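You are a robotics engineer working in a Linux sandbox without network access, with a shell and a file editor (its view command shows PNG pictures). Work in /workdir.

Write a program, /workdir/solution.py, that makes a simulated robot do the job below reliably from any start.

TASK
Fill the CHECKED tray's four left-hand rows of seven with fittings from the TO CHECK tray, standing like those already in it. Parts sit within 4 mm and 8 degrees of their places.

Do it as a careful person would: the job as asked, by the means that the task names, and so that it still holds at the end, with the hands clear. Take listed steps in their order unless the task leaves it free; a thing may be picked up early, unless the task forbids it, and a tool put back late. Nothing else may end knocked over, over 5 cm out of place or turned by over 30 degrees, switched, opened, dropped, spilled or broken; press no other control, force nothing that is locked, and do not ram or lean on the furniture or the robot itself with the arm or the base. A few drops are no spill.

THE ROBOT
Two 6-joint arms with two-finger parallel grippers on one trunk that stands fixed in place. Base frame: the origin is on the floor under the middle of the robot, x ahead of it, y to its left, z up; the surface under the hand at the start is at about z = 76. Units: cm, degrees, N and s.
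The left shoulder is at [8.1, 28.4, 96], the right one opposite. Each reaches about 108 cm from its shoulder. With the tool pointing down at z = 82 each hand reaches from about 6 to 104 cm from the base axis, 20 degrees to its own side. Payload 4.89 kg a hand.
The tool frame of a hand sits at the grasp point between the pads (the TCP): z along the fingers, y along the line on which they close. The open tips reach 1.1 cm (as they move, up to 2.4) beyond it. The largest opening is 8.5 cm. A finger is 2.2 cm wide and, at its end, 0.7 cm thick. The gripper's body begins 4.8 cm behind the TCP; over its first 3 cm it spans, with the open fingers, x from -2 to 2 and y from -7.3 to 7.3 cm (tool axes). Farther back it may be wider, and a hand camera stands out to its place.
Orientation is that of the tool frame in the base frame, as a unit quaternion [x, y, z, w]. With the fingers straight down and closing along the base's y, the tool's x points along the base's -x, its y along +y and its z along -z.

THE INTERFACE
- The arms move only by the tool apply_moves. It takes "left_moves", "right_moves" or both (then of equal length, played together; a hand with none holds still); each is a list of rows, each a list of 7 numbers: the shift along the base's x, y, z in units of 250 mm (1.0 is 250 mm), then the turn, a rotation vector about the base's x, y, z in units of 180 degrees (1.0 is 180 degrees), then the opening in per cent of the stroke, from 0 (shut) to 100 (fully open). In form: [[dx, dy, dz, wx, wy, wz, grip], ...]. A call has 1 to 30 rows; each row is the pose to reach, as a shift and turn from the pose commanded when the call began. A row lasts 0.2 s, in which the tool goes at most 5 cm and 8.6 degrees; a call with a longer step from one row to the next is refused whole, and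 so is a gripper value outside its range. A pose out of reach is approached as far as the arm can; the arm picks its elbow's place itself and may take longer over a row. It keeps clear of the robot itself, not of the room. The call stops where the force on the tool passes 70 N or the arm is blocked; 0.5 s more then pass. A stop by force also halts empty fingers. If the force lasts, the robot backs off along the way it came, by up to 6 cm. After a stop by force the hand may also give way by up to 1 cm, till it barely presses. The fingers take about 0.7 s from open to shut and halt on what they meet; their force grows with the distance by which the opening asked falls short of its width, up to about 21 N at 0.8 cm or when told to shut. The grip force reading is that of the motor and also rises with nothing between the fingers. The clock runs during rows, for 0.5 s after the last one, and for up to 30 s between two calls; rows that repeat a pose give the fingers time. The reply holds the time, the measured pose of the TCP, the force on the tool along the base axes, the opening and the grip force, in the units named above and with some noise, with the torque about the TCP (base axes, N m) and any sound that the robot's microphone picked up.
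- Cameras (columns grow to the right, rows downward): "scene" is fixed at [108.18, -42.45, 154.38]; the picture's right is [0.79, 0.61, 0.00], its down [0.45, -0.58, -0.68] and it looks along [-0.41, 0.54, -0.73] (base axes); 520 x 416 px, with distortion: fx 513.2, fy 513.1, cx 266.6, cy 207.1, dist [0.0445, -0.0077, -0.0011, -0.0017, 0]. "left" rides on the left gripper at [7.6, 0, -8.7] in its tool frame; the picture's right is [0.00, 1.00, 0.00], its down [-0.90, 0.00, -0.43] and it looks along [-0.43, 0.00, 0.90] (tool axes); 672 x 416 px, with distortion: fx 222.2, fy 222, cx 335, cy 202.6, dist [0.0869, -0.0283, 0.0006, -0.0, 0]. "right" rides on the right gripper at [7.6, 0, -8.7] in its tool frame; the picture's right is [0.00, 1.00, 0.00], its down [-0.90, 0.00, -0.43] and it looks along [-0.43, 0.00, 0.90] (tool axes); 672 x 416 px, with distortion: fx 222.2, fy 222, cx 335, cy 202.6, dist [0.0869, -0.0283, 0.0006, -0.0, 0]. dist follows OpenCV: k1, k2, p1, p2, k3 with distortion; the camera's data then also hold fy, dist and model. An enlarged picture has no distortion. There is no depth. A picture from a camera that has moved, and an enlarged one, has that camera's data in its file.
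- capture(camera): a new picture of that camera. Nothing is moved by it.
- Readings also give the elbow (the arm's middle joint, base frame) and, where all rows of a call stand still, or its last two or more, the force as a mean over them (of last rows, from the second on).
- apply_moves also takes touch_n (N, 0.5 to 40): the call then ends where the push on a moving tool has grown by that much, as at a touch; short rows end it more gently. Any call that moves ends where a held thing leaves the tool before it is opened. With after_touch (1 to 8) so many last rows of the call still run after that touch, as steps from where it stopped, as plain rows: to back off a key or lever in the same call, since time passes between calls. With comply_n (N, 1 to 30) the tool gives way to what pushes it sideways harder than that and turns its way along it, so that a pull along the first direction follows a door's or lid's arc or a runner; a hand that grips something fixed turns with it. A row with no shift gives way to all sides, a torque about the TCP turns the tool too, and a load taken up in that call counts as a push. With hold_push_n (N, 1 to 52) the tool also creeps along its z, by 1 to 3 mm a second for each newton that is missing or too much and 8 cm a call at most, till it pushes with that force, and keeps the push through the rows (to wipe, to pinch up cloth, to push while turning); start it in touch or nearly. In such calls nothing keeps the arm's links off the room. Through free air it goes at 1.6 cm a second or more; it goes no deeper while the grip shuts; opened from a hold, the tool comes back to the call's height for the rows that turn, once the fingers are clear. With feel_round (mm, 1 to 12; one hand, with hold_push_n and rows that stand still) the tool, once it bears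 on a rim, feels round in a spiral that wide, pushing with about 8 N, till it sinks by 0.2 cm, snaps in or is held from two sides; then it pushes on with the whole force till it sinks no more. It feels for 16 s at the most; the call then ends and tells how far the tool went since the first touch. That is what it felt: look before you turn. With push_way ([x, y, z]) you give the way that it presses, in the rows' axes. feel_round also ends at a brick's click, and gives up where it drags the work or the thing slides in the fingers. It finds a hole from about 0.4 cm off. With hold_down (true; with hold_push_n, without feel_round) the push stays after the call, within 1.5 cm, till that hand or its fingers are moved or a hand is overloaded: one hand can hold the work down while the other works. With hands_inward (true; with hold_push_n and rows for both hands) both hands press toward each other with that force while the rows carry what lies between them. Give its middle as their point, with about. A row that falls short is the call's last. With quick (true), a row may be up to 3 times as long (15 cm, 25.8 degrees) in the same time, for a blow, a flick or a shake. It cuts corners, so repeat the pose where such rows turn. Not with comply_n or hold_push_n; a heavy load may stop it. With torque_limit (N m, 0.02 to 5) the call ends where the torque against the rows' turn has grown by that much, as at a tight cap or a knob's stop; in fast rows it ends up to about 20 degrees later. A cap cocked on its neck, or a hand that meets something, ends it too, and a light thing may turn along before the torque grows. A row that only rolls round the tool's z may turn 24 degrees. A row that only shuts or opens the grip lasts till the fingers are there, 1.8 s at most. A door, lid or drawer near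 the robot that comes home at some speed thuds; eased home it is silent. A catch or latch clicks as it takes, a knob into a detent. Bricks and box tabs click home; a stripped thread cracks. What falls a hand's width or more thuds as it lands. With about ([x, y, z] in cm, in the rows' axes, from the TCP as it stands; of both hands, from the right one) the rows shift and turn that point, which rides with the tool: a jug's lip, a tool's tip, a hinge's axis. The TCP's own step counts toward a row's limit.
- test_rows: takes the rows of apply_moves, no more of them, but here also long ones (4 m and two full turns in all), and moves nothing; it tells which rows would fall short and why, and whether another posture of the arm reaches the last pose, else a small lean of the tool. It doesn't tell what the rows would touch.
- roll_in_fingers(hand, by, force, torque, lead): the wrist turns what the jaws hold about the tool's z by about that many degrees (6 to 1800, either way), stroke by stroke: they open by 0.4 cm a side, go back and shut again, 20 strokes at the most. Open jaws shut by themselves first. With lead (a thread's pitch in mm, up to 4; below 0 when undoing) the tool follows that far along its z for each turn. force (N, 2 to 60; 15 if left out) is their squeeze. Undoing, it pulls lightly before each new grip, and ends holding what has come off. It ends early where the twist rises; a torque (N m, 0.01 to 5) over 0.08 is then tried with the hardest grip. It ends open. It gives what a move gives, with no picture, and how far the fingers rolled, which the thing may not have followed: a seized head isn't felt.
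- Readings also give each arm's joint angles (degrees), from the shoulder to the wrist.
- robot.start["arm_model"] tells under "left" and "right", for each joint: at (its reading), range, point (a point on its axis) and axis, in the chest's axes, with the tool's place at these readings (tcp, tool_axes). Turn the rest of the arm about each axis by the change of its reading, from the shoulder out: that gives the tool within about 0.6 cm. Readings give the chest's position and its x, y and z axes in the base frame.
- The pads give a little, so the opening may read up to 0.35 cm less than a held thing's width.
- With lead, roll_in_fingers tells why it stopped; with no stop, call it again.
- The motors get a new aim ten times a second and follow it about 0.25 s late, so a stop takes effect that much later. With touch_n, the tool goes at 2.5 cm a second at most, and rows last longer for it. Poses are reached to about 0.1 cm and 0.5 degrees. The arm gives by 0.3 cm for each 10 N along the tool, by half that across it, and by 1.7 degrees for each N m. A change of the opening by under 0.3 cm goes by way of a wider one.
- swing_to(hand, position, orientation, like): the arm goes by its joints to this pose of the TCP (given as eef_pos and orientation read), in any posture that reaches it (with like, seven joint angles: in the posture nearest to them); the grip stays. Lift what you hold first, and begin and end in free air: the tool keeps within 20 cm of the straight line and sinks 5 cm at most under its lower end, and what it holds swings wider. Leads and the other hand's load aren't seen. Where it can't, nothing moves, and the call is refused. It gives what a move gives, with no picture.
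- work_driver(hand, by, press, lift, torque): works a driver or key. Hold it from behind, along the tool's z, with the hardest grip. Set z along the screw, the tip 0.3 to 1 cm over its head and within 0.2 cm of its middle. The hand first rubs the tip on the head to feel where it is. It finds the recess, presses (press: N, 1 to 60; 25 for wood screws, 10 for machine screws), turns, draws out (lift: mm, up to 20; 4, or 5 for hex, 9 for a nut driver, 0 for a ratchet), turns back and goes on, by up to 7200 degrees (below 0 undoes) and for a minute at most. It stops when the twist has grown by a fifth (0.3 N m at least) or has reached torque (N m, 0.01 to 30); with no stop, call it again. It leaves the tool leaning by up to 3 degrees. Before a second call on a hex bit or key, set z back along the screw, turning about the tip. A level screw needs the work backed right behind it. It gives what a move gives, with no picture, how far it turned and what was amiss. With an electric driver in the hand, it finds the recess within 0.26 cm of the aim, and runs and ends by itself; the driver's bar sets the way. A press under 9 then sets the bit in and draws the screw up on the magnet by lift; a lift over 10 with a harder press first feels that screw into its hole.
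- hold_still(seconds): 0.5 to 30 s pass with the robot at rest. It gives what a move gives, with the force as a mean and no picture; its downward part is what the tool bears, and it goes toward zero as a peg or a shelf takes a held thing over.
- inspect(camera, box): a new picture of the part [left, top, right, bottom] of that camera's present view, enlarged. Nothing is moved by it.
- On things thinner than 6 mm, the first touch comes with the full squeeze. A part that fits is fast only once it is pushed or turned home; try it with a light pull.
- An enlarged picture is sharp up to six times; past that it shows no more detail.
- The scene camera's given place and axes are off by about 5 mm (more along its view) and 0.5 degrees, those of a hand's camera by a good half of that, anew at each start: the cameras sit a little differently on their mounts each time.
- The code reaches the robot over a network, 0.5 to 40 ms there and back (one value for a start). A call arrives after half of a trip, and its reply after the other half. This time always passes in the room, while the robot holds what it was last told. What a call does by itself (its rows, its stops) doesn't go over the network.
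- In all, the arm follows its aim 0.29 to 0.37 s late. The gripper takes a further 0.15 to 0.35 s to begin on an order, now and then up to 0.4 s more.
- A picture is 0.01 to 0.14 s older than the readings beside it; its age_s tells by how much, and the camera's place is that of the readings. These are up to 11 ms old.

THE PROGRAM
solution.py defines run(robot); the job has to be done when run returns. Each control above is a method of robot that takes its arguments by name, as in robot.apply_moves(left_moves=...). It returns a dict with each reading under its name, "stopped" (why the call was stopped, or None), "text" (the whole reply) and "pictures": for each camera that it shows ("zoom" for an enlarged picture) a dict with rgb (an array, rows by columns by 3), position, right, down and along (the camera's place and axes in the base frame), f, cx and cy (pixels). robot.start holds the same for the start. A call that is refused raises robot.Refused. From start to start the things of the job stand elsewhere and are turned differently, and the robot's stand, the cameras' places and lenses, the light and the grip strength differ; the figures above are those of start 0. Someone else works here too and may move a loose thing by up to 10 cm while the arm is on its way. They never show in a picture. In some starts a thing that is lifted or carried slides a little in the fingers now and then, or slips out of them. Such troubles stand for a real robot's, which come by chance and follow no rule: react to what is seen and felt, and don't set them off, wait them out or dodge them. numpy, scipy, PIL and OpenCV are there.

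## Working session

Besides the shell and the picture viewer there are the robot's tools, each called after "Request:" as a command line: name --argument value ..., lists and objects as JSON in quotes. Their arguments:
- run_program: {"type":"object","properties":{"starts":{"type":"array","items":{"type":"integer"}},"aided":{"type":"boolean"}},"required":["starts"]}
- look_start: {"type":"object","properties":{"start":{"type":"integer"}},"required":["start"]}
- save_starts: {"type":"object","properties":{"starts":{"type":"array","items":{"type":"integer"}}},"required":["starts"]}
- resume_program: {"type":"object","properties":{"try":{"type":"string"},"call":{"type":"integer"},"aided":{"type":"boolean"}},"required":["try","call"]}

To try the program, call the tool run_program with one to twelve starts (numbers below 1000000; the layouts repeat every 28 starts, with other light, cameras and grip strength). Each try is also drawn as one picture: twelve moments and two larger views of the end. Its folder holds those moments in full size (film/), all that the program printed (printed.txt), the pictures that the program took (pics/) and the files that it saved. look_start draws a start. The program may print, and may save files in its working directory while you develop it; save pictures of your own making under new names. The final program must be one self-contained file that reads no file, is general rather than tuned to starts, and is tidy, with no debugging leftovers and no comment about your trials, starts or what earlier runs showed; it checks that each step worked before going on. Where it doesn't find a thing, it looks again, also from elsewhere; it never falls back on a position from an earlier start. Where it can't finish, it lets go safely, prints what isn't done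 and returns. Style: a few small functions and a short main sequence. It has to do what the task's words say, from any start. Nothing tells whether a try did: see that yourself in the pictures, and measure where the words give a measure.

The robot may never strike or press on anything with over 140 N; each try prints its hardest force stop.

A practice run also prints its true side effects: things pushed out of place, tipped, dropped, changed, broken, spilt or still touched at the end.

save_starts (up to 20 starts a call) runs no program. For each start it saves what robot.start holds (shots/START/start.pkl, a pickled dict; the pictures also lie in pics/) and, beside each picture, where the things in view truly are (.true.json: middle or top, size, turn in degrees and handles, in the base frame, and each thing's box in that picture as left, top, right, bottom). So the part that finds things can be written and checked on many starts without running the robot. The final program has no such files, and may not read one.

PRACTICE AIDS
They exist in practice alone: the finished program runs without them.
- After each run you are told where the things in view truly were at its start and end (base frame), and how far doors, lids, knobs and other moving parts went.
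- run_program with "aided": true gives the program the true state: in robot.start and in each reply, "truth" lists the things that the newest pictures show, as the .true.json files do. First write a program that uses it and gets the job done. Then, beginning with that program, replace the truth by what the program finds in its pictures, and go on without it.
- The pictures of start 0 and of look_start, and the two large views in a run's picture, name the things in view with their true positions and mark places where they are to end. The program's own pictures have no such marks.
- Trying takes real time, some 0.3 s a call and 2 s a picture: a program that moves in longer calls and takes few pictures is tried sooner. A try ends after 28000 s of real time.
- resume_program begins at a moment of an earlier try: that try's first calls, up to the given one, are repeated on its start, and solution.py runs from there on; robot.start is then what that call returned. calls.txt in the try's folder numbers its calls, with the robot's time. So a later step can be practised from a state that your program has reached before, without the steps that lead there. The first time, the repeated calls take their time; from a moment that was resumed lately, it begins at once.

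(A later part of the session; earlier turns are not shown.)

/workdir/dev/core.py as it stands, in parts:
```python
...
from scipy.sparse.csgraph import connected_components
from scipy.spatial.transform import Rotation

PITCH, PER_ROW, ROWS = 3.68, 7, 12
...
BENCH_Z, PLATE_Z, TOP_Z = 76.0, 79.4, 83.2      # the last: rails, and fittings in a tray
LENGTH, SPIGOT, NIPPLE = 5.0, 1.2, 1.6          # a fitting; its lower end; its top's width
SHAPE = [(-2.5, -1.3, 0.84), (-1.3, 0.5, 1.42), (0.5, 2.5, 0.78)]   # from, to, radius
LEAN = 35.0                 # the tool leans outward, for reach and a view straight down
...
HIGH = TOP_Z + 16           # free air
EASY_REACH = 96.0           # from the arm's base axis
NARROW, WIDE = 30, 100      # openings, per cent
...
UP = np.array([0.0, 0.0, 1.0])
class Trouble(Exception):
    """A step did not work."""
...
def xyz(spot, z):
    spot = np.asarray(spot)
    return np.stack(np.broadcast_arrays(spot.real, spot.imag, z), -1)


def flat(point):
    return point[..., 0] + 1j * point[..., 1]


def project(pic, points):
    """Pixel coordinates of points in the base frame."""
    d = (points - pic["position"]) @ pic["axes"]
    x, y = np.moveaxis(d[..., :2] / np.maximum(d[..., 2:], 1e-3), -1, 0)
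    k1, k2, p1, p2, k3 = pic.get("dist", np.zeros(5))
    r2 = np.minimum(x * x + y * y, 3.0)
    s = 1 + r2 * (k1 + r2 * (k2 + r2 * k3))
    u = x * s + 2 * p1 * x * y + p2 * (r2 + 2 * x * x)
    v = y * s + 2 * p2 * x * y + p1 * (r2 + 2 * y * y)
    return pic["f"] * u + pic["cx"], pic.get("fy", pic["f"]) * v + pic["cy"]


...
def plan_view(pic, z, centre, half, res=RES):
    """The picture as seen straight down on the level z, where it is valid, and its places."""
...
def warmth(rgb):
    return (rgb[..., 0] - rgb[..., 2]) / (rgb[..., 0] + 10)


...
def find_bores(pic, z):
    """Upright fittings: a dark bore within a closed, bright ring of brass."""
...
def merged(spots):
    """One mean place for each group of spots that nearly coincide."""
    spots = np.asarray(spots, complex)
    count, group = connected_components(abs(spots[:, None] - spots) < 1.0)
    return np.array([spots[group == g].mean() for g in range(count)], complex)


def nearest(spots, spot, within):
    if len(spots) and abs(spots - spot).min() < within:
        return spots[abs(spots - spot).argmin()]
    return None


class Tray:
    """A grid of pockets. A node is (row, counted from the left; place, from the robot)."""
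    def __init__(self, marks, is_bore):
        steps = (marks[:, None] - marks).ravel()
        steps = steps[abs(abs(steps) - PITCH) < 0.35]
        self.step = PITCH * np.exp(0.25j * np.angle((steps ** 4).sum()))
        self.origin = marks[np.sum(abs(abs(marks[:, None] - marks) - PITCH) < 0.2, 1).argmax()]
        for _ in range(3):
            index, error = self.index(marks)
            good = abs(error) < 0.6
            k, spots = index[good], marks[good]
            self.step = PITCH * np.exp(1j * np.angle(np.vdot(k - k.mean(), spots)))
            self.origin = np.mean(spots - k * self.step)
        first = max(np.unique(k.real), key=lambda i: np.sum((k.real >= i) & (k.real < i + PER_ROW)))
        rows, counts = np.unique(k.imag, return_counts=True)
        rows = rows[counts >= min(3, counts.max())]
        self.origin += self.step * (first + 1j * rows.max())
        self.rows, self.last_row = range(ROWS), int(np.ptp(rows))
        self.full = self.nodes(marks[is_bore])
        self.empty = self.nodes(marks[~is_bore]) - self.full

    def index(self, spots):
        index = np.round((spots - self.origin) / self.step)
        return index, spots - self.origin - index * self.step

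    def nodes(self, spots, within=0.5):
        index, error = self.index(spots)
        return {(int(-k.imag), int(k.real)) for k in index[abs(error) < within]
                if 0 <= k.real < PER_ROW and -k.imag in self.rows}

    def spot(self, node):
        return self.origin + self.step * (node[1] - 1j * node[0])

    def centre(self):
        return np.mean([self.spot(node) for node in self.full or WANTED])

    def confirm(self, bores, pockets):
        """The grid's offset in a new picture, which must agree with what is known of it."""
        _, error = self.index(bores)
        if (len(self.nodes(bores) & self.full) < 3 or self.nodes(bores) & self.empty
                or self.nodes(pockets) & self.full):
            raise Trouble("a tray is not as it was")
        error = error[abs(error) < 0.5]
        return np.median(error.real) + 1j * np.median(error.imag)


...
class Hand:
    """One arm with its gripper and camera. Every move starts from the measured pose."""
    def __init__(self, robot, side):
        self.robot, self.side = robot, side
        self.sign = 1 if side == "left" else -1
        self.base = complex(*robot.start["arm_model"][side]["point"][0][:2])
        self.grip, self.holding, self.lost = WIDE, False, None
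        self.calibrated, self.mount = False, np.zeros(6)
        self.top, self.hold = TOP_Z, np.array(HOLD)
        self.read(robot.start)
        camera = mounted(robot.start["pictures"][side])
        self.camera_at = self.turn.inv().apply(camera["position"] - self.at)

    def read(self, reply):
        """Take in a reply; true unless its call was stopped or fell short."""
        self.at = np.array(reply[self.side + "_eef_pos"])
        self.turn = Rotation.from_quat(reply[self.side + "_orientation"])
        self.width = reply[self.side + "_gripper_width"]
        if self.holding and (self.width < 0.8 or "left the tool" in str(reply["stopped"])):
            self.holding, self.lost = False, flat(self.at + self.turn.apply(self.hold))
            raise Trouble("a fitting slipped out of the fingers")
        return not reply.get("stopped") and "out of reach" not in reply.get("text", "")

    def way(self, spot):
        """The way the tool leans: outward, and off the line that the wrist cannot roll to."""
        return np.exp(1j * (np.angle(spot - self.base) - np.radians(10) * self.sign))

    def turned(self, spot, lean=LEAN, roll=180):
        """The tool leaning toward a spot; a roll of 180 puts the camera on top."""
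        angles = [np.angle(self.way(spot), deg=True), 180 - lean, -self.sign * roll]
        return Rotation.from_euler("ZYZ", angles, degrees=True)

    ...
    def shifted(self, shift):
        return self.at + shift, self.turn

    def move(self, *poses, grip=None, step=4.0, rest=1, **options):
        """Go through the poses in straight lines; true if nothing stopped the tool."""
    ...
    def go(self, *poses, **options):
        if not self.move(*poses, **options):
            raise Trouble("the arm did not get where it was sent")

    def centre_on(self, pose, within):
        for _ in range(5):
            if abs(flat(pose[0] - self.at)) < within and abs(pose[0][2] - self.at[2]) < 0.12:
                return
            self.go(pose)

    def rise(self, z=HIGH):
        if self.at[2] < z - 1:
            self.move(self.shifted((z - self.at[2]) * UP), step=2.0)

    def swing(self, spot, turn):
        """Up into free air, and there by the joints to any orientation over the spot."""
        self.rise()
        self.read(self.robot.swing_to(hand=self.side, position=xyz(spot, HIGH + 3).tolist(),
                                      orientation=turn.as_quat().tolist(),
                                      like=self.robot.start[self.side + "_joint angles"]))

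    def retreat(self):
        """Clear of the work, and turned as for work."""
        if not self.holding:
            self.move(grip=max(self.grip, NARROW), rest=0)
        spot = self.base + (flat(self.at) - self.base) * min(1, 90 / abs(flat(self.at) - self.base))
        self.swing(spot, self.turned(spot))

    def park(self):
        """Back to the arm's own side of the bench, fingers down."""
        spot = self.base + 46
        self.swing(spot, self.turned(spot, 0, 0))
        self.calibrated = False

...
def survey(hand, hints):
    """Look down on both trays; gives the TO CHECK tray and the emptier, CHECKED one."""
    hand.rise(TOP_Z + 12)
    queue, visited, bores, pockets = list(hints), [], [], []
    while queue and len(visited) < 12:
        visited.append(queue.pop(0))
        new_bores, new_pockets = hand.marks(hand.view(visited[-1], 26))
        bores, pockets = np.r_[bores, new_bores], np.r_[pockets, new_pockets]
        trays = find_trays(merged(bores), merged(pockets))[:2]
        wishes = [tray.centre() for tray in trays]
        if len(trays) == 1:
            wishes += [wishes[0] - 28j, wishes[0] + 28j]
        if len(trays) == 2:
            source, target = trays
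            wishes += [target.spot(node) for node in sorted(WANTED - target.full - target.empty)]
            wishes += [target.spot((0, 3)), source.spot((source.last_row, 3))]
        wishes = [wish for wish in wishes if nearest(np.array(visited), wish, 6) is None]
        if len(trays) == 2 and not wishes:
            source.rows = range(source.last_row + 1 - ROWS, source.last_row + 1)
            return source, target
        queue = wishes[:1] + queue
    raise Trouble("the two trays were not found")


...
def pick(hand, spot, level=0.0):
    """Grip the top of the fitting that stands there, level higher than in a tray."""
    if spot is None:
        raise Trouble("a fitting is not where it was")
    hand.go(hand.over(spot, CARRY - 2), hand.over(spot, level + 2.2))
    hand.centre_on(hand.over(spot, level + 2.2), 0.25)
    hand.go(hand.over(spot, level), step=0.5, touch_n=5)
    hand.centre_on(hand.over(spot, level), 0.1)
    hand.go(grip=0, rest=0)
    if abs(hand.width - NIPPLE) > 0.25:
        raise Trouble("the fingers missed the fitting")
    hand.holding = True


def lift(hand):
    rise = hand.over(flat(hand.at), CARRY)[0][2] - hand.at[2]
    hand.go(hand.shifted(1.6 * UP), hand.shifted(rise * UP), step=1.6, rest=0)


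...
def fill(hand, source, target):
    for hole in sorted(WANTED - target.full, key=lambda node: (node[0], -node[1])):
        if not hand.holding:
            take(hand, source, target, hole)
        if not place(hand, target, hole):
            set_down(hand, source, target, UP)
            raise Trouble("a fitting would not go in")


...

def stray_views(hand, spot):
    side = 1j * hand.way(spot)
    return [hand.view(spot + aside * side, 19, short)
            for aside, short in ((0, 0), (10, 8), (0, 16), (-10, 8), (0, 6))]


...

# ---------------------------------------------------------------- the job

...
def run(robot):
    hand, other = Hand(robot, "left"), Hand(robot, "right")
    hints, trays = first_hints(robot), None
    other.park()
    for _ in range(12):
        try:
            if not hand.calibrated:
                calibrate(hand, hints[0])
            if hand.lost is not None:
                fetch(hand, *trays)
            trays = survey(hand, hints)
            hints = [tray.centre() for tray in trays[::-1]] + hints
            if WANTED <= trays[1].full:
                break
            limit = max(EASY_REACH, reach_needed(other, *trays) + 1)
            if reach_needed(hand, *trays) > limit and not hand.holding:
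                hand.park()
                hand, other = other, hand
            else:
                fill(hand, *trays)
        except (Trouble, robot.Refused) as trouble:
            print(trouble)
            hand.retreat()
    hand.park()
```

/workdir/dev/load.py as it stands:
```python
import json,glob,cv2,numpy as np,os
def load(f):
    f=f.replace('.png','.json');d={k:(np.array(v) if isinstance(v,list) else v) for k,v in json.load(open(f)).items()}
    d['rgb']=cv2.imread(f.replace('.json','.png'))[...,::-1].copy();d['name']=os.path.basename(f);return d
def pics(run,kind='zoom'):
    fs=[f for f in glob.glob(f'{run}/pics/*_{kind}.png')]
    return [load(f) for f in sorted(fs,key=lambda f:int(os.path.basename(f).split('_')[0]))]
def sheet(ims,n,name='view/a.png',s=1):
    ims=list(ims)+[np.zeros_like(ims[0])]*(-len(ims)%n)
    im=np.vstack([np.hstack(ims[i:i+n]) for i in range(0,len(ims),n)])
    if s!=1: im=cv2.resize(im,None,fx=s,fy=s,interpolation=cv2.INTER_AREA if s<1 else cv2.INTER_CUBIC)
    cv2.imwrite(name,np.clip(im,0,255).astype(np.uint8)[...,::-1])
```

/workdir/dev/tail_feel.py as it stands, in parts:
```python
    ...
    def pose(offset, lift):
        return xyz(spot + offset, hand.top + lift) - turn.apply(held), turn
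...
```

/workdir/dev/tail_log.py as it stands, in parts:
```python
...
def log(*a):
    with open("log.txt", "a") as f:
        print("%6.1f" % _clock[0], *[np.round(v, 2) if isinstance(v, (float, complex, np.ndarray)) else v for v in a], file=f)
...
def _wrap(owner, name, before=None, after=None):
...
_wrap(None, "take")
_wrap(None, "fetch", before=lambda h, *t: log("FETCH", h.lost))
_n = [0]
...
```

View /workdir/view/a.png

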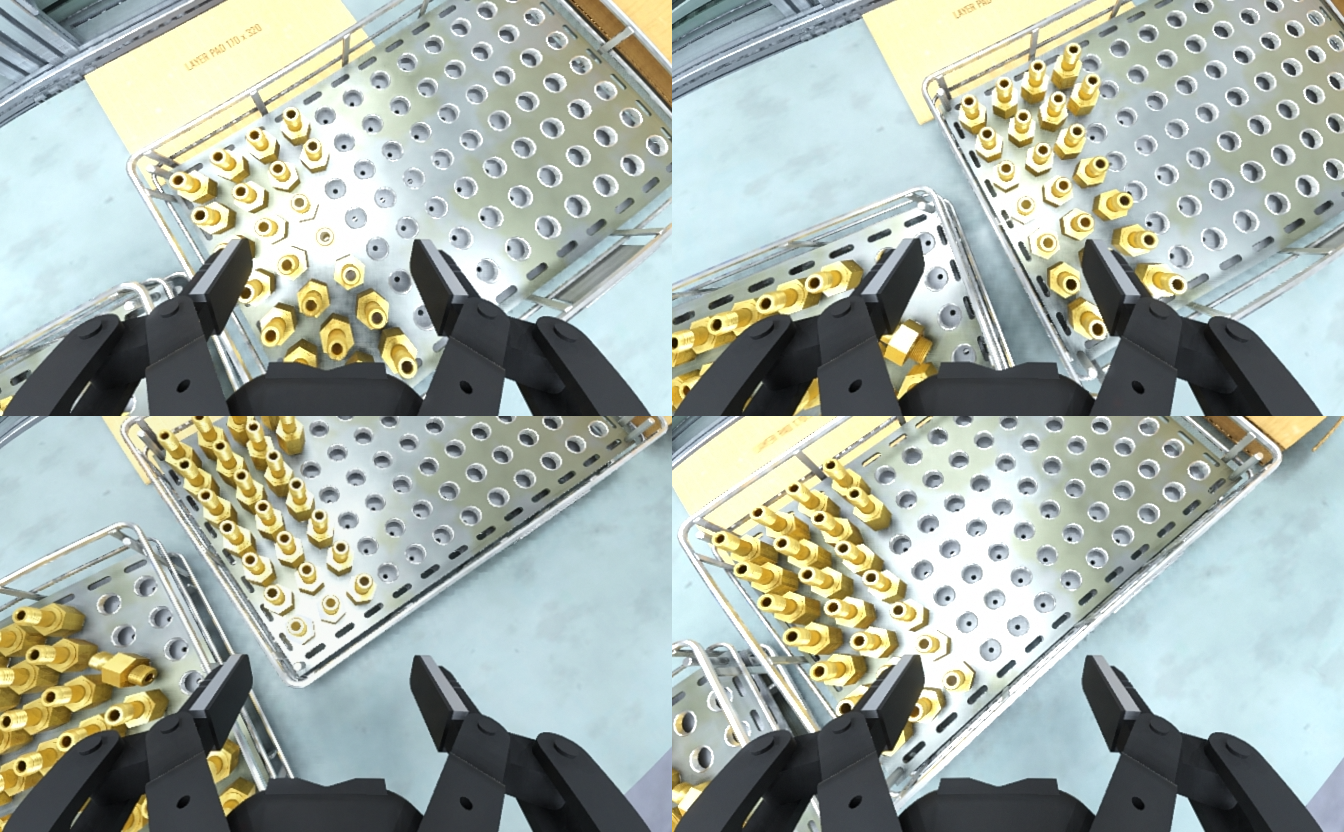

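```bash
cd /workdir && cat > dev/stray.py <<'E'
from core import *


def covers(eyes, rays, middles, axes, grow=0.0):
    """For each ray and each pose of a fitting: whether the fitting is in the ray's way."""
    slant = rays @ axes.T
    across = np.maximum(1 - slant ** 2, 1e-4)
    miss = (np.cross(eyes, rays) @ axes.T + rays @ np.cross(middles, axes).T) ** 2 / across
    depth = rays @ middles.T - np.sum(rays * eyes, 1, keepdims=True)
    along = (eyes @ axes.T - np.sum(middles * axes, 1) + slant * depth) / across
    hit = np.zeros(slant.shape, bool)
    for start, end, radius in SHAPE:
        room = (radius + grow) ** 2 - miss
        beyond = np.maximum(abs(along - (start + end) / 2) - (end - start) / 2 - grow, 0)
        hit |= beyond ** 2 * across < room * slant ** 2 + 1e-6 * room
    return hit


def standing(source, target):
    """The places in both trays where a fitting stands, or may stand."""
    unseen = set(itertools.product(source.rows, range(PER_ROW))) - source.empty
    return np.array([source.spot(node) for node in unseen] + [target.spot(node) for node in target.full])


def loose_brass(pic, spot, source, target):
    """Rays round the spot, and for each: 1 for brass that no standing fitting explains,
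    -1 for no brass, 0 for not known."""
    view, valid, spots = plan_view(pic, PLATE_Z + 2, spot, 12, 0.2)
    rays = xyz(spots, PLATE_Z + 2) - pic["position"]
    rays /= np.linalg.norm(rays, axis=-1, keepdims=True)
    right, down, along = np.moveaxis(rays @ pic["axes"], -1, 0)
    valid &= (down < 0.1 * along) | ((down < 0.55 * along) & (abs(right) < 0.3 * along))
    valid &= (view.max(-1) > 45) & (view.min(-1) < 240)
    valid &= ((spots - target.origin) / target.step).real < PER_ROW - 0.3
    near = standing(source, target)
    near = xyz(near[abs(near - spot) < 19], TOP_Z - LENGTH / 2) - pic["position"]
    valid[valid] = ~covers(0 * rays[valid], rays[valid], near, np.tile(UP, (len(near), 1)), 0.12).any(1)
    return rays, np.clip((warmth(view) - 0.2) / 0.08, -1, 1) * valid, spots


def fit_stray(pics, spot, source, target):
    """Middle and upward axis of the fitting whose outline best fits the loose brass."""
    eyes, rays, signs = [], [], []
    for pic in pics:
        ray, sign, spots = loose_brass(pic, spot, source, target)
        use = (abs(spots - spot) < 6.5) & (sign != 0)
        eyes.append(0 * ray[use] + pic["position"] - xyz(spot, PLATE_Z))
        rays.append(ray[use])
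        signs.append(sign[use])
    eyes, rays, signs = (np.float32(np.concatenate(part)) for part in (eyes, rays, signs))

    def axis(turn, tilt):
        return xyz(np.cos(tilt) * np.exp(1j * turn), np.sin(tilt))

    def misfit(poses):
        return -signs @ covers(eyes, rays, np.float32(poses[:3].T), np.float32(axis(*poses[3:])))

    fit = differential_evolution(misfit, [(-3, 3), (-3, 3), (-2.3, 6), (-4, 4), (-1.7, 1.7)], maxiter=70, tol=0, popsize=12,
                                 polish=False, vectorized=True, updating="deferred", seed=0)
    return fit.x[:3] + xyz(spot, PLATE_Z), axis(*fit.x[3:]), -fit.fun / np.sum(np.maximum(signs, 0)), -fit.fun, len(signs)
E
cat > dev/t5.py <<'E'
import sys,pickle,time;sys.path.insert(0,'dev')
from load import *
from stray import *
def loadstray(f):
    d=pickle.load(open(f,'rb'));T=[]
    for t in d['trays']:
        x=Tray.__new__(Tray);x.__dict__.update(t);T.append(x)
    return d,T
def draw(d,T,spot,pose=None,half=8):
    ims=[];ev=[]
    for p in d['pics']:
        rays,s,spots=loose_brass(p,spot,*T)
        v,_,sp=plan_view(p,PLATE_Z+2,spot,half,0.06);v=np.clip(v,0,255)
        if pose is not None:
            r=(xyz(sp,PLATE_Z+2)-p['position']).reshape(-1,3);r/=np.linalg.norm(r,axis=1,keepdims=True)
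            m=covers(0*r,r,(pose[0]-p['position'])[None],pose[1][None]).reshape(sp.shape).astype(np.uint8)
            v[(cv2.dilate(m,np.ones((3,3)))-m)>0]=(255,0,0)
        k=int((12-half)/.2);s=s[k:len(s)-k,k:len(s)-k]
        e=cv2.resize(np.float32(s),v.shape[:2],interpolation=cv2.INTER_NEAREST)[...,None].repeat(3,-1)*127+128
        ims.append(v[::-1,::-1]);ev.append(e[::-1,::-1])
    return ims,ev
if __name__=='__main__':
    d,T=loadstray('runs/013_start9/stray2.pkl');spot=79+24j
    t=time.time();pose=fit_stray(d['pics'],spot,*T);print(pose,time.time()-t)
    a,b=draw(d,T,spot,pose);sheet(a+b,5)
E
python3 dev/t5.py
```

```text
(array([79.23145097, 25.84221927, 84.51278674]), array([-0.40708043, -0.1903072 , -0.8933469 ]), np.float64(nan), np.float64(-0.0), 1143) 0.1931612491607666/workdir/dev/stray.py:60: RuntimeWarning: invalid value encountered in scalar divide
  return fit.x[:3] + xyz(spot, PLATE_Z), axis(*fit.x[3:]), -fit.fun / np.sum(np.maximum(signs, 0)), -fit.fun, len(signs)
```

View /workdir/view/a.png

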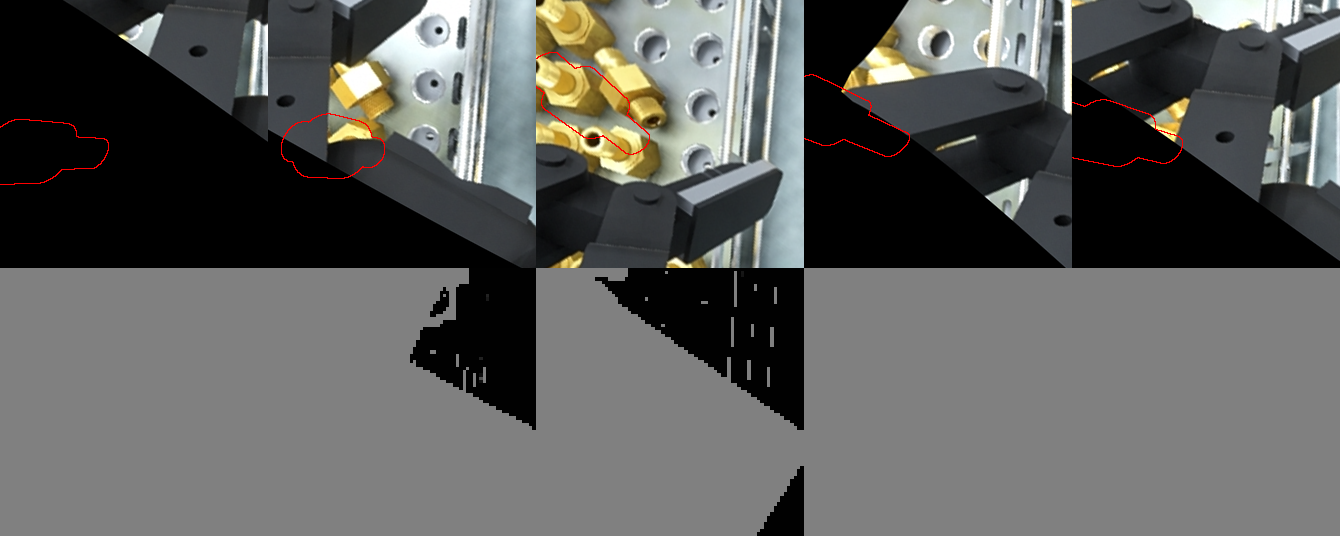

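```bash
cd /workdir && python3 - <<'E'
s=open('dev/core.py').read()
def rep(a,b):
    global s
    assert s.count(a)==1,(s.count(a),a)
    s=s.replace(a,b)
rep("from scipy.spatial.transform import Rotation","from scipy.spatial import KDTree\nfrom scipy.spatial.transform import Rotation")
rep("EASY_REACH = 96.0 ","WRIST = 24.2                # behind the TCP\nEASY_REACH = 96.0 ")
rep("""        self.rows, self.last_row = range(ROWS), int(np.ptp(rows))
""","""        self.rows, self.last_row = range(ROWS), int(np.ptp(rows))
        self.whole = np.ptp(k.real) >= PER_ROW - 1
""")
rep("""        _, error = self.index(bores)
        if (len(self.nodes(bores) & self.full) < 3 or self.nodes(bores) & self.empty
                or self.nodes(pockets) & self.full):
            raise Trouble("a tray is not as it was")
""","""        full, empty = self.nodes(bores), self.nodes(pockets)
        if len(full & self.full | empty & self.empty) < 3 or full & self.empty or empty & self.full:
            raise Trouble("a tray is not as it was")
        _, error = self.index(np.r_[bores, pockets])
""")
rep("""        self.grip, self.holding, self.lost = WIDE, False, None
""","""        self.grip, self.holding = WIDE, False
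        self.taken_at, self.lost = None, None      # the last: the ends of the way it fell on
""")
rep("""self.holding, self.lost = False, flat(self.at + self.turn.apply(self.hold))""","""self.holding, self.lost = False, (self.taken_at, flat(self.at))""")
rep("""    def rise(self""","""    def shut_on(self, width, within):
        self.go(grip=0, rest=0)
        if abs(self.width - width) > within:
            self.go(grip=min(WIDE, (self.width + 1) / 0.085), rest=0)
            raise Trouble("the fingers missed a fitting")
        self.holding, self.taken_at = True, flat(self.at + self.turn.apply(self.hold))

    def rise(self""")
rep("""        \"\"\"Up into free air, and there by the joints to any orientation over the spot.\"\"\"
        self.rise()
""","""        \"\"\"Up into free air, then by the joints to any orientation, over the spot or short of it.\"\"\"
        self.rise()
        wrist = spot - WRIST * flat(turn.apply(UP)) - self.base
        spot -= wrist * max(0, 1 - 80 / abs(wrist))
""")
rep("""        if not self.holding:
            self.move(grip=max(self.grip, NARROW), rest=0)
        spot = self.base + (flat(self.at) - self.base) * min(1, 90 / abs(flat(self.at) - self.base))
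        self.swing(spot, self.turned(spot))
""","""        self.swing(flat(self.at), self.turned(flat(self.at)))
""")
rep("""    hand.go(grip=0, rest=0)
    if abs(hand.width - NIPPLE) > 0.25:
        raise Trouble("the fingers missed the fitting")
    hand.holding = True
""","""    hand.shut_on(NIPPLE, 0.25)
""")
rep("""            wishes += [target.spot((0, 3)), source.spot((source.last_row, 3))]
""","""            wishes += [target.spot((0, 3)), source.spot((source.last_row, 3))]
            wishes += [t.centre() + far for t in trays if not t.whole for far in (-12, 12)]
""")
rep("if len(trays) == 2 and not wishes:","if len(trays) == 2 and not wishes and source.whole and target.whole:")
rep("set_down(hand, source, target, UP)","set_down(hand, source, target)")
a=s.index("def stray_views");b=s.index("# ---------------------------------------------------------------- the job")
s=s[:a]+'''def standing(source, target):
    """The places in both trays where a fitting stands, or may stand."""
    unseen = set(itertools.product(source.rows, range(PER_ROW))) - source.empty
    return np.array([*map(source.spot, unseen), *map(target.spot, target.full)])


def covers(eyes, rays, middles, axes, grow=0.0):
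    """For each ray and each pose of a fitting: whether the fitting is in the ray's way."""
    slant = rays @ axes.T
    across = np.maximum(1 - slant ** 2, 1e-4)
    miss = (np.cross(eyes, rays) @ axes.T + rays @ np.cross(middles, axes).T) ** 2 / across
    depth = rays @ middles.T - np.sum(rays * eyes, 1, keepdims=True)
    along = (eyes @ axes.T - np.sum(middles * axes, 1) + slant * depth) / across
    hit = np.zeros(slant.shape, bool)
    for start, end, radius in SHAPE:
        beyond = np.maximum(abs(along - (start + end) / 2) - (end - start) / 2 - grow, 0)
        hit |= beyond ** 2 * across < ((radius + grow) ** 2 - miss) * (slant ** 2 + 1e-6)
    return hit


def loose_brass(pic, spot, source, target):
    """Rays round the spot: 1 for brass where no fitting stands, -1 for no brass, 0 for unknown."""
    view, known, spots = plan_view(pic, PLATE_Z + 2, spot, 12, 0.2)
    rays = xyz(spots, PLATE_Z + 2) - pic["position"]
    rays /= np.linalg.norm(rays, axis=-1, keepdims=True)
    right, down, along = np.moveaxis(rays @ pic["axes"], -1, 0)
    known &= (down < 0.1 * along) | ((down < 0.55 * along) & (abs(right) < 0.3 * along))
    known &= (view.max(-1) > 45) & (view.min(-1) < 240)
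    known &= ((spots - target.origin) / target.step).real < PER_ROW - 0.3
    others = xyz(standing(source, target), TOP_Z - LENGTH / 2) - pic["position"]
    known[known] = ~covers(0 * rays[known], rays[known], others, 0 * others + UP, 0.12).any(1)
    return rays, np.clip((warmth(view) - 0.2) / 0.08, -1, 1) * known, spots


def fit_stray(pics, spot, source, target):
    """Middle, upward axis and score of the fitting whose outline best fits the loose brass."""
    origin, parts = xyz(spot, PLATE_Z), []
    for pic in pics:
        rays, signs, spots = loose_brass(pic, spot, source, target)
        use = (abs(spots - spot) < 6.5) & (signs != 0)
        parts.append((0 * rays[use] + pic["position"] - origin, rays[use], signs[use]))
    eyes, rays, signs = (np.float32(np.concatenate(part)) for part in zip(*parts))

    def axis(turn, tilt):
        return xyz(np.cos(tilt) * np.exp(1j * turn), np.sin(tilt))

    def misfit(poses):
        return -signs @ covers(eyes, rays, np.float32(poses[:3].T), np.float32(axis(*poses[3:])))

    bounds = [(-3, 3), (-3, 3), (-2.3, 6), (-4, 4), (-1.7, 1.7)]
    fit = differential_evolution(misfit, bounds, maxiter=70, tol=0, polish=False,
                                 vectorized=True, updating="deferred")
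    return origin + fit.x[:3], axis(*fit.x[3:]), -fit.fun


def stray_views(hand, spot):
    return [hand.view(spot + aside * hand.way(spot), 19, short)
            for aside, short in ((0, 0), (10j, 8), (0, 16), (-10j, 8), (0, 6))]


def find_stray(hand, source, target):
    """Middle and axis of the lost fitting, or None if it has fallen into a pocket."""
    start, end = hand.lost
    way = np.linspace(start, end, int(abs(end - start) / 12 + 1.7))
    for spot in [*way, *((start + end) / 2 + 18 * 1j ** np.arange(4))]:
        pics = stray_views(hand, spot)
        bores = merged(np.concatenate([find_bores(pic, hand.top) for pic in pics]))
        if source.nodes(bores, 0.3) & source.empty or target.nodes(bores, 0.3) - target.full:
            return None
        _, signs, spots = zip(*[loose_brass(pic, spot, source, target) for pic in pics])
        brass = cv2.GaussianBlur(np.maximum(signs, 0).mean(0), (0, 0), 6)
        if brass.max() < 0.03:
            continue
        seed = spots[0].flat[brass.argmax()]
        pics = pics if abs(seed - spot) < 3 else stray_views(hand, seed)
        middle, axis, score = fit_stray(pics, seed, source, target)
        if score > 100:
            hand.lost = flat(middle), flat(middle)
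            return middle, axis
    raise Trouble("a dropped fitting was not found")


def gripper_points(opening):
    """Points all over the gripper in the tool frame, and how far its tips reach."""
    tip, y = 2.4 - 1.3 * (opening / 8.5) ** 2, opening / 2
    boxes = [(-1.1, 1.1, y, y + 0.8, tip - 1.5, tip), (-1.1, 1.1, y, y + 1.3, tip - 4, tip - 1.5),
             (-1.5, 1.5, y, y + 3, -4.8, tip - 4), (-2, 2, 0, 7, -7.8, -4.8),
             (-4, 4, 0, 4, -16, -7.8), (5, 10, 0, 2.4, -12, -7.7)]
    half = np.concatenate([np.mgrid[a:b:5j, c:d:4j, e:f:4j].reshape(3, -1).T
                           for a, b, c, d, e, f in boxes])
    return np.r_[half, half * [1, -1, 1]], tip


def clearance(points, source, target):
    """The least room between these points and the rails and fittings; -1 in plate or bench."""
    spots, z = flat(points), points[..., 2]
    gap = KDTree(xyz(standing(source, target), 0)).query(xyz(spots, 0))[0]
    room = np.minimum(np.maximum(gap - 0.8, z - TOP_Z), np.maximum(gap - 1.45, z - PLATE_Z - 1.9))
    for tray in (source, target):
        local = (spots - tray.spot((np.mean(tray.rows), 3))) * PITCH / tray.step
        outside = np.maximum(abs(local.real) - 3 * PITCH - 3.9, abs(local.imag) - 5.5 * PITCH - 3.1)
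        room = np.minimum(room, np.maximum(abs(outside) - 0.45, z - TOP_Z))
        room[z < np.where(outside < 0, PLATE_Z, BENCH_Z)] = -1
    return room.min(-1)


def plan_grasp(hand, middle, axis, source, target):
    """The roomiest grasp by the hexagon, the top or both ends; best one that can stand it up."""
    frame = Rotation.align_vectors([-axis], [UP])[0]
    holds = ([(-0.4, 2.8, pitch, 0) for pitch in range(-130, 131, 10)]
             + [(1.9, NIPPLE, pitch, 0) for pitch in range(-90, 91, 10)]
             + [(0, LENGTH, 0, roll) for roll in (-90, 90)])
    spins = frame * Rotation.from_rotvec(np.radians(np.arange(0, 360, 12))[:, None] * UP)
    best = (-0.15, None)
    for (along, width, *angles), spare in itertools.product(holds, (0.35, 0.6, 1.0)):
        grasp = Rotation.from_euler("YX", angles, degrees=True)
        points, tip = gripper_points(width + 2 * spare)
        for turn in spins * grasp:
            fingers = turn.apply(UP)
            at = middle + along * axis + (0.4 - tip) * fingers
            if fingers[2] < -0.6 and abs(flat(at - WRIST * fingers) - hand.base) < 89:
                room = min(spare, clearance(at + turn.apply(points), source, target))
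                stands = grasp.apply(UP)[2] > 0.75
                score = room * (1 + stands) * (1 - 0.3 * (along > 0)) * np.random.uniform(0.9, 1)
                score -= 0.1 * abs(turn.apply([0, 1, 0])[2]) + 0.1 * (1 + fingers[2])
                if score > best[0]:
                    best = score, (at, turn, grasp, width, width + 2 * spare)
    if best[1] is None:
        raise Trouble("a dropped fitting lies where the fingers cannot get at it")
    return best[1]


def set_down(hand, source, target, grasp=Rotation.from_euler("Y", LEAN, degrees=True)):
    """Put the held fitting on the free bench before the trays; upright if the grasp allows."""
    corners = np.array([source.spot((source.last_row, 0)), target.spot((0, 0))])
    spot = corners.real.min() - 13 + 1j * (corners.imag.mean() - 8 * hand.sign)
    turns = [hand.turned(spot, lean, roll) * grasp for lean in (0, 90, -90) for roll in (180, 0, 90, 270)]
    turn = next(t for t in turns if t.apply(UP)[2] < -0.75
                and (flat(t.apply(UP)) / hand.way(spot)).real > -0.01)
    hand.swing(spot, turn)
    hand.go((xyz(spot, BENCH_Z + 10), turn))
    if hand.move((xyz(spot, BENCH_Z + 2), turn), step=0.3, rest=0, touch_n=3):
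        raise Trouble("there is no bench to put a fitting on")
    hand.go(grip=min(WIDE, (hand.width + 1.5) / 0.085))
    hand.lost = spot, spot
    hand.retreat()


def fetch(hand, source, target):
    """One step toward holding the lost fitting as one from a tray."""
    stray = find_stray(hand, source, target)
    if stray is None:
        hand.lost = None
        return
    middle, axis = stray
    if axis[2] > 0.9 and middle[2] < BENCH_Z + 3.5:
        level = BENCH_Z + LENGTH - TOP_Z
        bores = find_bores(hand.close_up(flat(middle)), hand.top + level)
        pick(hand, nearest(bores, flat(middle), 1.0), level)
        hand.lost = None
        lift(hand)
        return
    at, turn, grasp, width, opening = plan_grasp(hand, middle, axis, source, target)
    near = at - 3 * turn.apply(UP)
    hand.swing(flat(near), turn)
    hand.go((xyz(flat(near), TOP_Z + 9), turn), grip=opening / 0.085)
    hand.go((near, turn), step=0.5, touch_n=5)
    hand.centre_on((near, turn), 0.1)
    hand.move((at, turn), step=0.3, touch_n=4)
    hand.shut_on(width, 0.4)
    hand.move(hand.shifted(3 * UP), step=0.4, rest=0, touch_n=12)
    set_down(hand, source, target, grasp)


'''+s[b:]
rep("""            if hand.lost is not None:
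                fetch(hand, *trays)
""","""            while hand.lost is not None and next(fetches, None):
                fetch(hand, *trays)
""")
rep("    other.park()\n    for _ in range(12):","    other.park()\n    fetches = iter(range(1, 13))\n    for _ in range(20):")
open('dev/core.py','w').write(s)
t=open('dev/tail_log.py').read()
t=t.replace('''_wrap(None, "fetch", before=lambda h, *t: log("FETCH", h.lost))''','''_wrap(None, "fetch", before=lambda h, *t: log("FETCH", np.array(h.lost)))
_wrap(None, "fit_stray", after=lambda r, p, s, *t: log("STRAY", _n[0], s, *r[:2], float(r[2])))
_wrap(None, "plan_grasp", after=lambda r, h, *t: log("GRASP", r[0], r[1].apply(UP), np.round(r[2].as_euler("YXZ", degrees=True)), r[3], r[4], float(clearance(r[0] + r[1].apply(gripper_points(r[4])[0]), *t[2:]))))
_wrap(Hand, "shut_on", before=lambda h, w, t: t > 0.3 and log("GRASP at", h.at, h.width), after=lambda r, h, w, t: t > 0.3 and log("GRASP shut", h.width))
_wrap(None, "set_down", after=lambda r, h, *t: log("GRASP down", h.lost[0]))
_wrap(None, "find_stray", after=lambda r, h, *t: r is None and log("STRAY in a pocket"))''')
open('dev/tail_log.py','w').write(t)
open('dev/tail_drop.py','w').write('''

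# forced drops, for practising the recovery
_rng = np.random.default_rng()
_close_up = Hand.close_up
_carry = [0]
def close_up(self, spot):
    if self.holding and self.lost is None:
        _carry[0] += 1
        if _carry[0] in DROP_AT:
            apply = self.robot.apply_moves
            class R:
                def __getattr__(s, k): return getattr(robot, k)
                def apply_moves(s, **k):
                    rows = k[self.side + "_moves"]
                    cut = int(_rng.integers(0, max(1, len(rows) - 3)))
                    log("DROP at row", cut, "of", len(rows))
                    for r in rows[cut:]: r[6] = 28
                    reply = dict(apply(**k))
                    reply["stopped"] = "the held thing left the tool (forced)"
                    return reply
            robot, self.robot = self.robot, R()
            try:
                return _close_up(self, spot)
            finally:
                self.robot = robot
    return _close_up(self, spot)
Hand.close_up = close_up
DROP_AT = {2, 5, 8, 11}
''')
E
rm dev/stray.py; sed -i 's/from stray import/from core import/' dev/t5.py; cat dev/core.py dev/tail_log.py dev/tail_drop.py > solution.py; python3 - <<'E'
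import sys,time;sys.path.insert(0,'dev')
from t5 import *
d,T=loadstray('runs/013_start9/stray2.pkl')
class H: base=6+42j
t=time.time();r=plan_grasp(H,np.array([80,5-11,80.7]),np.array([1.,0,0]),*T);print(r[0],r[1].apply(UP),r[2].as_euler('YXZ',degrees=True),r[3:],time.time()-t)
t=time.time();r=plan_grasp(H,np.array([54,10,77.3]),np.array([-.8,.6,0]),*T);print(r[0],r[1].apply(UP),r[2].as_euler('YXZ',degrees=True),r[3:],time.time()-t)
E
```

```text
[79.32469133 -6.         82.26135306] [ 1.73648178e-01  1.20604166e-16 -9.84807753e-01] [100.   0.   0.] (2.8, 4.8) 0.5160319805145264
[53.33910315 10.47633266 78.31898338] [ 0.61869083 -0.45181963 -0.64271353] [-40.   0.   0.] (2.8, 4.8) 1.4530184268951416
```

Request:
run_program --starts '[2,7,20]'

```text
start 2: the program crashed; ended at 274 s after 182 calls; force stops 0; side effects: source fitting is still touched; picture: runs/014_start2/film.png
truly, at the start (base frame, cm): brass fitting middle [83.0, -2.8, 80.7], turned 86.0 degrees; brass fitting middle [83.1, -6.5, 80.7], turned 35.0 degrees; brass fitting middle [83.1, -10.1, 80.7], turned 79.0 degrees; brass fitting middle [79.3, -10.2, 80.7], turned -77.0 degrees; brass fitting middle [61.0, -2.8, 80.7], turned -26.0 degrees; brass fitting middle [64.6, -2.7, 80.7], turned -150.0 degrees; brass fitting middle [68.3, -2.8, 80.7], turned 160.0 degrees; brass fitting middle [72.0, -2.7, 80.7], turned -28.0 degrees; brass fitting middle [75.7, -2.8, 80.7], turned -31.0 degrees; brass fitting middle [79.4, -2.8, 80.7], turned 144.0 degrees; brass fitting middle [60.9, -6.4, 80.7], turned -139.0 degrees; brass fitting middle [64.7, -6.4, 80.7], turned 159.0 degrees; brass fitting middle [68.3, -6.4, 80.7], turned -142.0 degrees; brass fitting middle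 [71.9, -6.4, 80.7], turned -85.0 degrees; brass fitting middle [75.6, -6.5, 80.7], turned 143.0 degrees; brass fitting middle [79.3, -6.5, 80.7], turned 144.0 degrees
truly, at the end (base frame, cm): brass fitting middle [83.0, -2.8, 80.7], turned 86.0 degrees; brass fitting middle [83.1, -6.5, 80.7], turned 35.0 degrees; brass fitting middle [83.1, -10.1, 80.7], turned 79.0 degrees; brass fitting middle [79.3, -10.2, 80.7], turned -77.0 degrees; brass fitting middle [61.0, -2.8, 80.7], turned -26.0 degrees; brass fitting middle [64.6, -2.7, 80.7], turned -150.0 degrees; brass fitting middle [68.3, -2.7, 80.7], turned 164.0 degrees; brass fitting middle [71.9, -2.6, 80.7], turned -28.0 degrees; brass fitting middle [75.7, -2.8, 80.7], turned -31.0 degrees; brass fitting middle [79.4, -2.8, 80.7], turned 144.0 degrees; brass fitting middle [60.9, -6.4, 80.7], turned -139.0 degrees; brass fitting middle [64.7, -6.4, 80.7], turned 159.0 degrees; brass fitting middle [68.3, -6.4, 80.7], turned -143.0 degrees; brass fitting middle [72.0, -6.4, 80.7], turned -85.0 degrees; brass fitting middle [75.6, -6.5, 80.7], turned 143.0 degrees; brass fitting middle [79.3, -6.5, 80.7], turned 144.0 degrees
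"solution.py", line 676, in fetch
    set_down(hand, source, target, grasp)
    ~~~~~~~~^^^^^^^^^^^^^^^^^^^^^^^^^^^^^
  File "solution.py", line 729, in new
    r = old(*a, **k)
  File "solution.py", line 644, in set_down
    hand.swing(spot, turn)
    ~~~~~~~~~~^^^^^^^^^^^^
  File "solution.py", line 729, in new
    r = old(*a, **k)
  File "solution.py", line 319, in swing
    self.read(self.robot.swing_to(hand=self.side, position=xyz(spot, HIGH + 3).tolist(),
              ~~~~~~~~~~~~~~~~~~~^^^^^^^^^^^^^^^^^^^^^^^^^^^^^^^^^^^^^^^^^^^^^^^^^^^^^^^
                                  orientation=turn.as_quat().tolist(),
                                  ^^^^^^^^^^^^^^^^^^^^^^^^^^^^^^^^^^^^
                                  like=self.robot.start[self.side + "_joint angles"]))
                                  ^^^^^^^^^^^^^^^^^^^^^^^^^^^^^^^^^^^^^^^^^^^^^^^^^^^
    return self._answer()
           ~~~~~~~~~~~~^^
Refused: it found no way there; nothing moved

During handling of the above exception, another exception occurred:

Traceback (most recent call last):
  File "solution.py", line 712, in run
    hand.retreat()
    ~~~~~~~~~~~~^^
  File "solution.py", line 325, in retreat
    self.swing(flat(self.at), self.turned(flat(self.at)))
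    ~~~~~~~~~~^^^^^^^^^^^^^^^^^^^^^^^^^^^^^^^^^^^^^^^^^^^
  File "solution.py", line 729, in new
    r = old(*a, **k)
  File "solution.py", line 319, in swing
    self.read(self.robot.swing_to(hand=self.side, position=xyz(spot, HIGH + 3).tolist(),
              ~~~~~~~~~~~~~~~~~~~^^^^^^^^^^^^^^^^^^^^^^^^^^^^^^^^^^^^^^^^^^^^^^^^^^^^^^^
Refused: it found no way there; nothing moved

start 7: the program ran to its end; ended at 613 s after 430 calls; force stops 0; side effects: none; picture: runs/014_start7/film.png
truly, at the start (base frame, cm): brass fitting middle [93.0, -2.8, 80.7], turned 86.0 degrees; brass fitting middle [93.1, -6.5, 80.7], turned 35.0 degrees; brass fitting middle [93.1, -10.1, 80.7], turned 79.0 degrees; brass fitting middle [89.3, -10.2, 80.7], turned -77.0 degrees; brass fitting middle [71.0, -2.8, 80.7], turned -26.0 degrees; brass fitting middle [74.6, -2.7, 80.7], turned -150.0 degrees; brass fitting middle [78.3, -2.8, 80.7], turned 160.0 degrees; brass fitting middle [82.0, -2.7, 80.7], turned -28.0 degrees; brass fitting middle [85.7, -2.8, 80.7], turned -31.0 degrees; brass fitting middle [89.4, -2.8, 80.7], turned 144.0 degrees; brass fitting middle [70.9, -6.4, 80.7], turned -139.0 degrees; brass fitting middle [74.7, -6.4, 80.7], turned 159.0 degrees; brass fitting middle [78.3, -6.4, 80.7], turned -142.0 degrees; brass fitting middle [81.9, -6.5, 80.7], turned -85.0 degrees; brass fitting middle [85.6, -6.5, 80.7], turned 143.0 degrees; brass fitting middle [89.3, -6.5, 80.7], turned 144.0 degrees
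truly, at the end (base frame, cm): brass fitting middle [93.0, -2.8, 80.7], turned 86.0 degrees; brass fitting middle [93.1, -6.5, 80.7], turned 35.0 degrees; brass fitting middle [93.1, -10.1, 80.7], turned 79.0 degrees; brass fitting middle [89.3, -10.2, 80.7], turned -77.0 degrees; brass fitting middle [71.0, -2.8, 80.7], turned -26.0 degrees; brass fitting middle [74.6, -2.7, 80.7], turned -150.0 degrees; brass fitting middle [78.3, -2.8, 80.7], turned 160.0 degrees; brass fitting middle [82.0, -2.7, 80.7], turned -28.0 degrees; brass fitting middle [85.7, -2.8, 80.7], turned -31.0 degrees; brass fitting middle [89.4, -2.8, 80.7], turned 144.0 degrees; brass fitting middle [70.9, -6.4, 80.7], turned -139.0 degrees; brass fitting middle [74.7, -6.4, 80.7], turned 159.0 degrees; brass fitting middle [78.3, -6.4, 80.7], turned -142.0 degrees; brass fitting middle [81.9, -6.5, 80.7], turned -85.0 degrees; brass fitting middle [85.6, -6.5, 80.7], turned 143.0 degrees; brass fitting middle [89.3, -6.5, 80.7], turned 144.0 degrees
a fitting slipped out of the fingers
a dropped fitting lies where the fingers cannot get at it
a dropped fitting lies where the fingers cannot get at it
a dropped fitting lies where the fingers cannot get at it
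a dropped fitting lies where the fingers cannot get at it
a dropped fitting lies where the fingers cannot get at it
a dropped fitting lies where the fingers cannot get at it
a dropped fitting lies where the fingers cannot get at it
a dropped fitting lies where the fingers cannot get at it
a dropped fitting lies where the fingers cannot get at it
a dropped fitting lies where the fingers cannot get at it
a dropped fitting lies where the fingers cannot get at it
a dropped fitting lies where the fingers cannot get at it
a tray is not as it was

start 20: the program ran to its end; ended at 588 s after 397 calls; force stops 0; side effects: none; picture: runs/014_start20/film.png
truly, at the start (base frame, cm): brass fitting middle [83.0, 12.2, 80.7], turned 86.0 degrees; brass fitting middle [83.1, 8.5, 80.7], turned 35.0 degrees; brass fitting middle [83.1, 4.9, 80.7], turned 79.0 degrees; brass fitting middle [79.3, 4.8, 80.7], turned -77.0 degrees; brass fitting middle [61.0, 12.2, 80.7], turned -26.0 degrees; brass fitting middle [64.6, 12.3, 80.7], turned -150.0 degrees; brass fitting middle [68.3, 12.2, 80.7], turned 160.0 degrees; brass fitting middle [72.0, 12.3, 80.7], turned -28.0 degrees; brass fitting middle [75.7, 12.2, 80.7], turned -31.0 degrees; brass fitting middle [79.4, 12.2, 80.7], turned 144.0 degrees; brass fitting middle [60.9, 8.6, 80.7], turned -139.0 degrees; brass fitting middle [64.7, 8.6, 80.7], turned 159.0 degrees; brass fitting middle [68.3, 8.6, 80.7], turned -142.0 degrees; brass fitting middle [72.0, 8.6, 80.7], turned -85.0 degrees; brass fitting middle [75.6, 8.5, 80.7], turned 143.0 degrees; brass fitting middle [79.3, 8.5, 80.7], turned 144.0 degrees
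truly, at the end (base frame, cm): brass fitting middle [83.1, 11.9, 80.7], turned 86.0 degrees; brass fitting middle [83.1, 8.2, 80.7], turned 35.0 degrees; brass fitting middle [83.1, 4.6, 80.7], turned 79.0 degrees; brass fitting middle [79.4, 4.5, 80.7], turned -77.0 degrees; brass fitting middle [61.0, 11.9, 80.7], turned -27.0 degrees; brass fitting middle [64.7, 12.0, 80.7], turned -150.0 degrees; brass fitting middle [68.3, 11.9, 80.7], turned 162.0 degrees; brass fitting middle [72.1, 12.0, 80.7], turned -27.0 degrees; brass fitting middle [75.8, 11.9, 80.7], turned -31.0 degrees; brass fitting middle [79.5, 11.9, 80.7], turned 144.0 degrees; brass fitting middle [61.0, 8.3, 80.7], turned -139.0 degrees; brass fitting middle [64.8, 8.3, 80.7], turned 159.0 degrees; brass fitting middle [68.4, 8.3, 80.7], turned -142.0 degrees; brass fitting middle [72.0, 8.3, 80.7], turned -85.0 degrees; brass fitting middle [75.7, 8.2, 80.7], turned 143.0 degrees; brass fitting middle [79.4, 8.2, 80.7], turned 144.0 degrees
a fitting slipped out of the fingers
the fingers missed a fitting
the arm did not get where it was sent
the arm did not get where it was sent
the arm did not get where it was sent
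the arm did not get where it was sent
the arm did not get where it was sent
the arm did not get where it was sent
the arm did not get where it was sent
the arm did not get where it was sent
the arm did not get where it was sent
the arm did not get where it was sent
a fitting slipped out of the fingers
```

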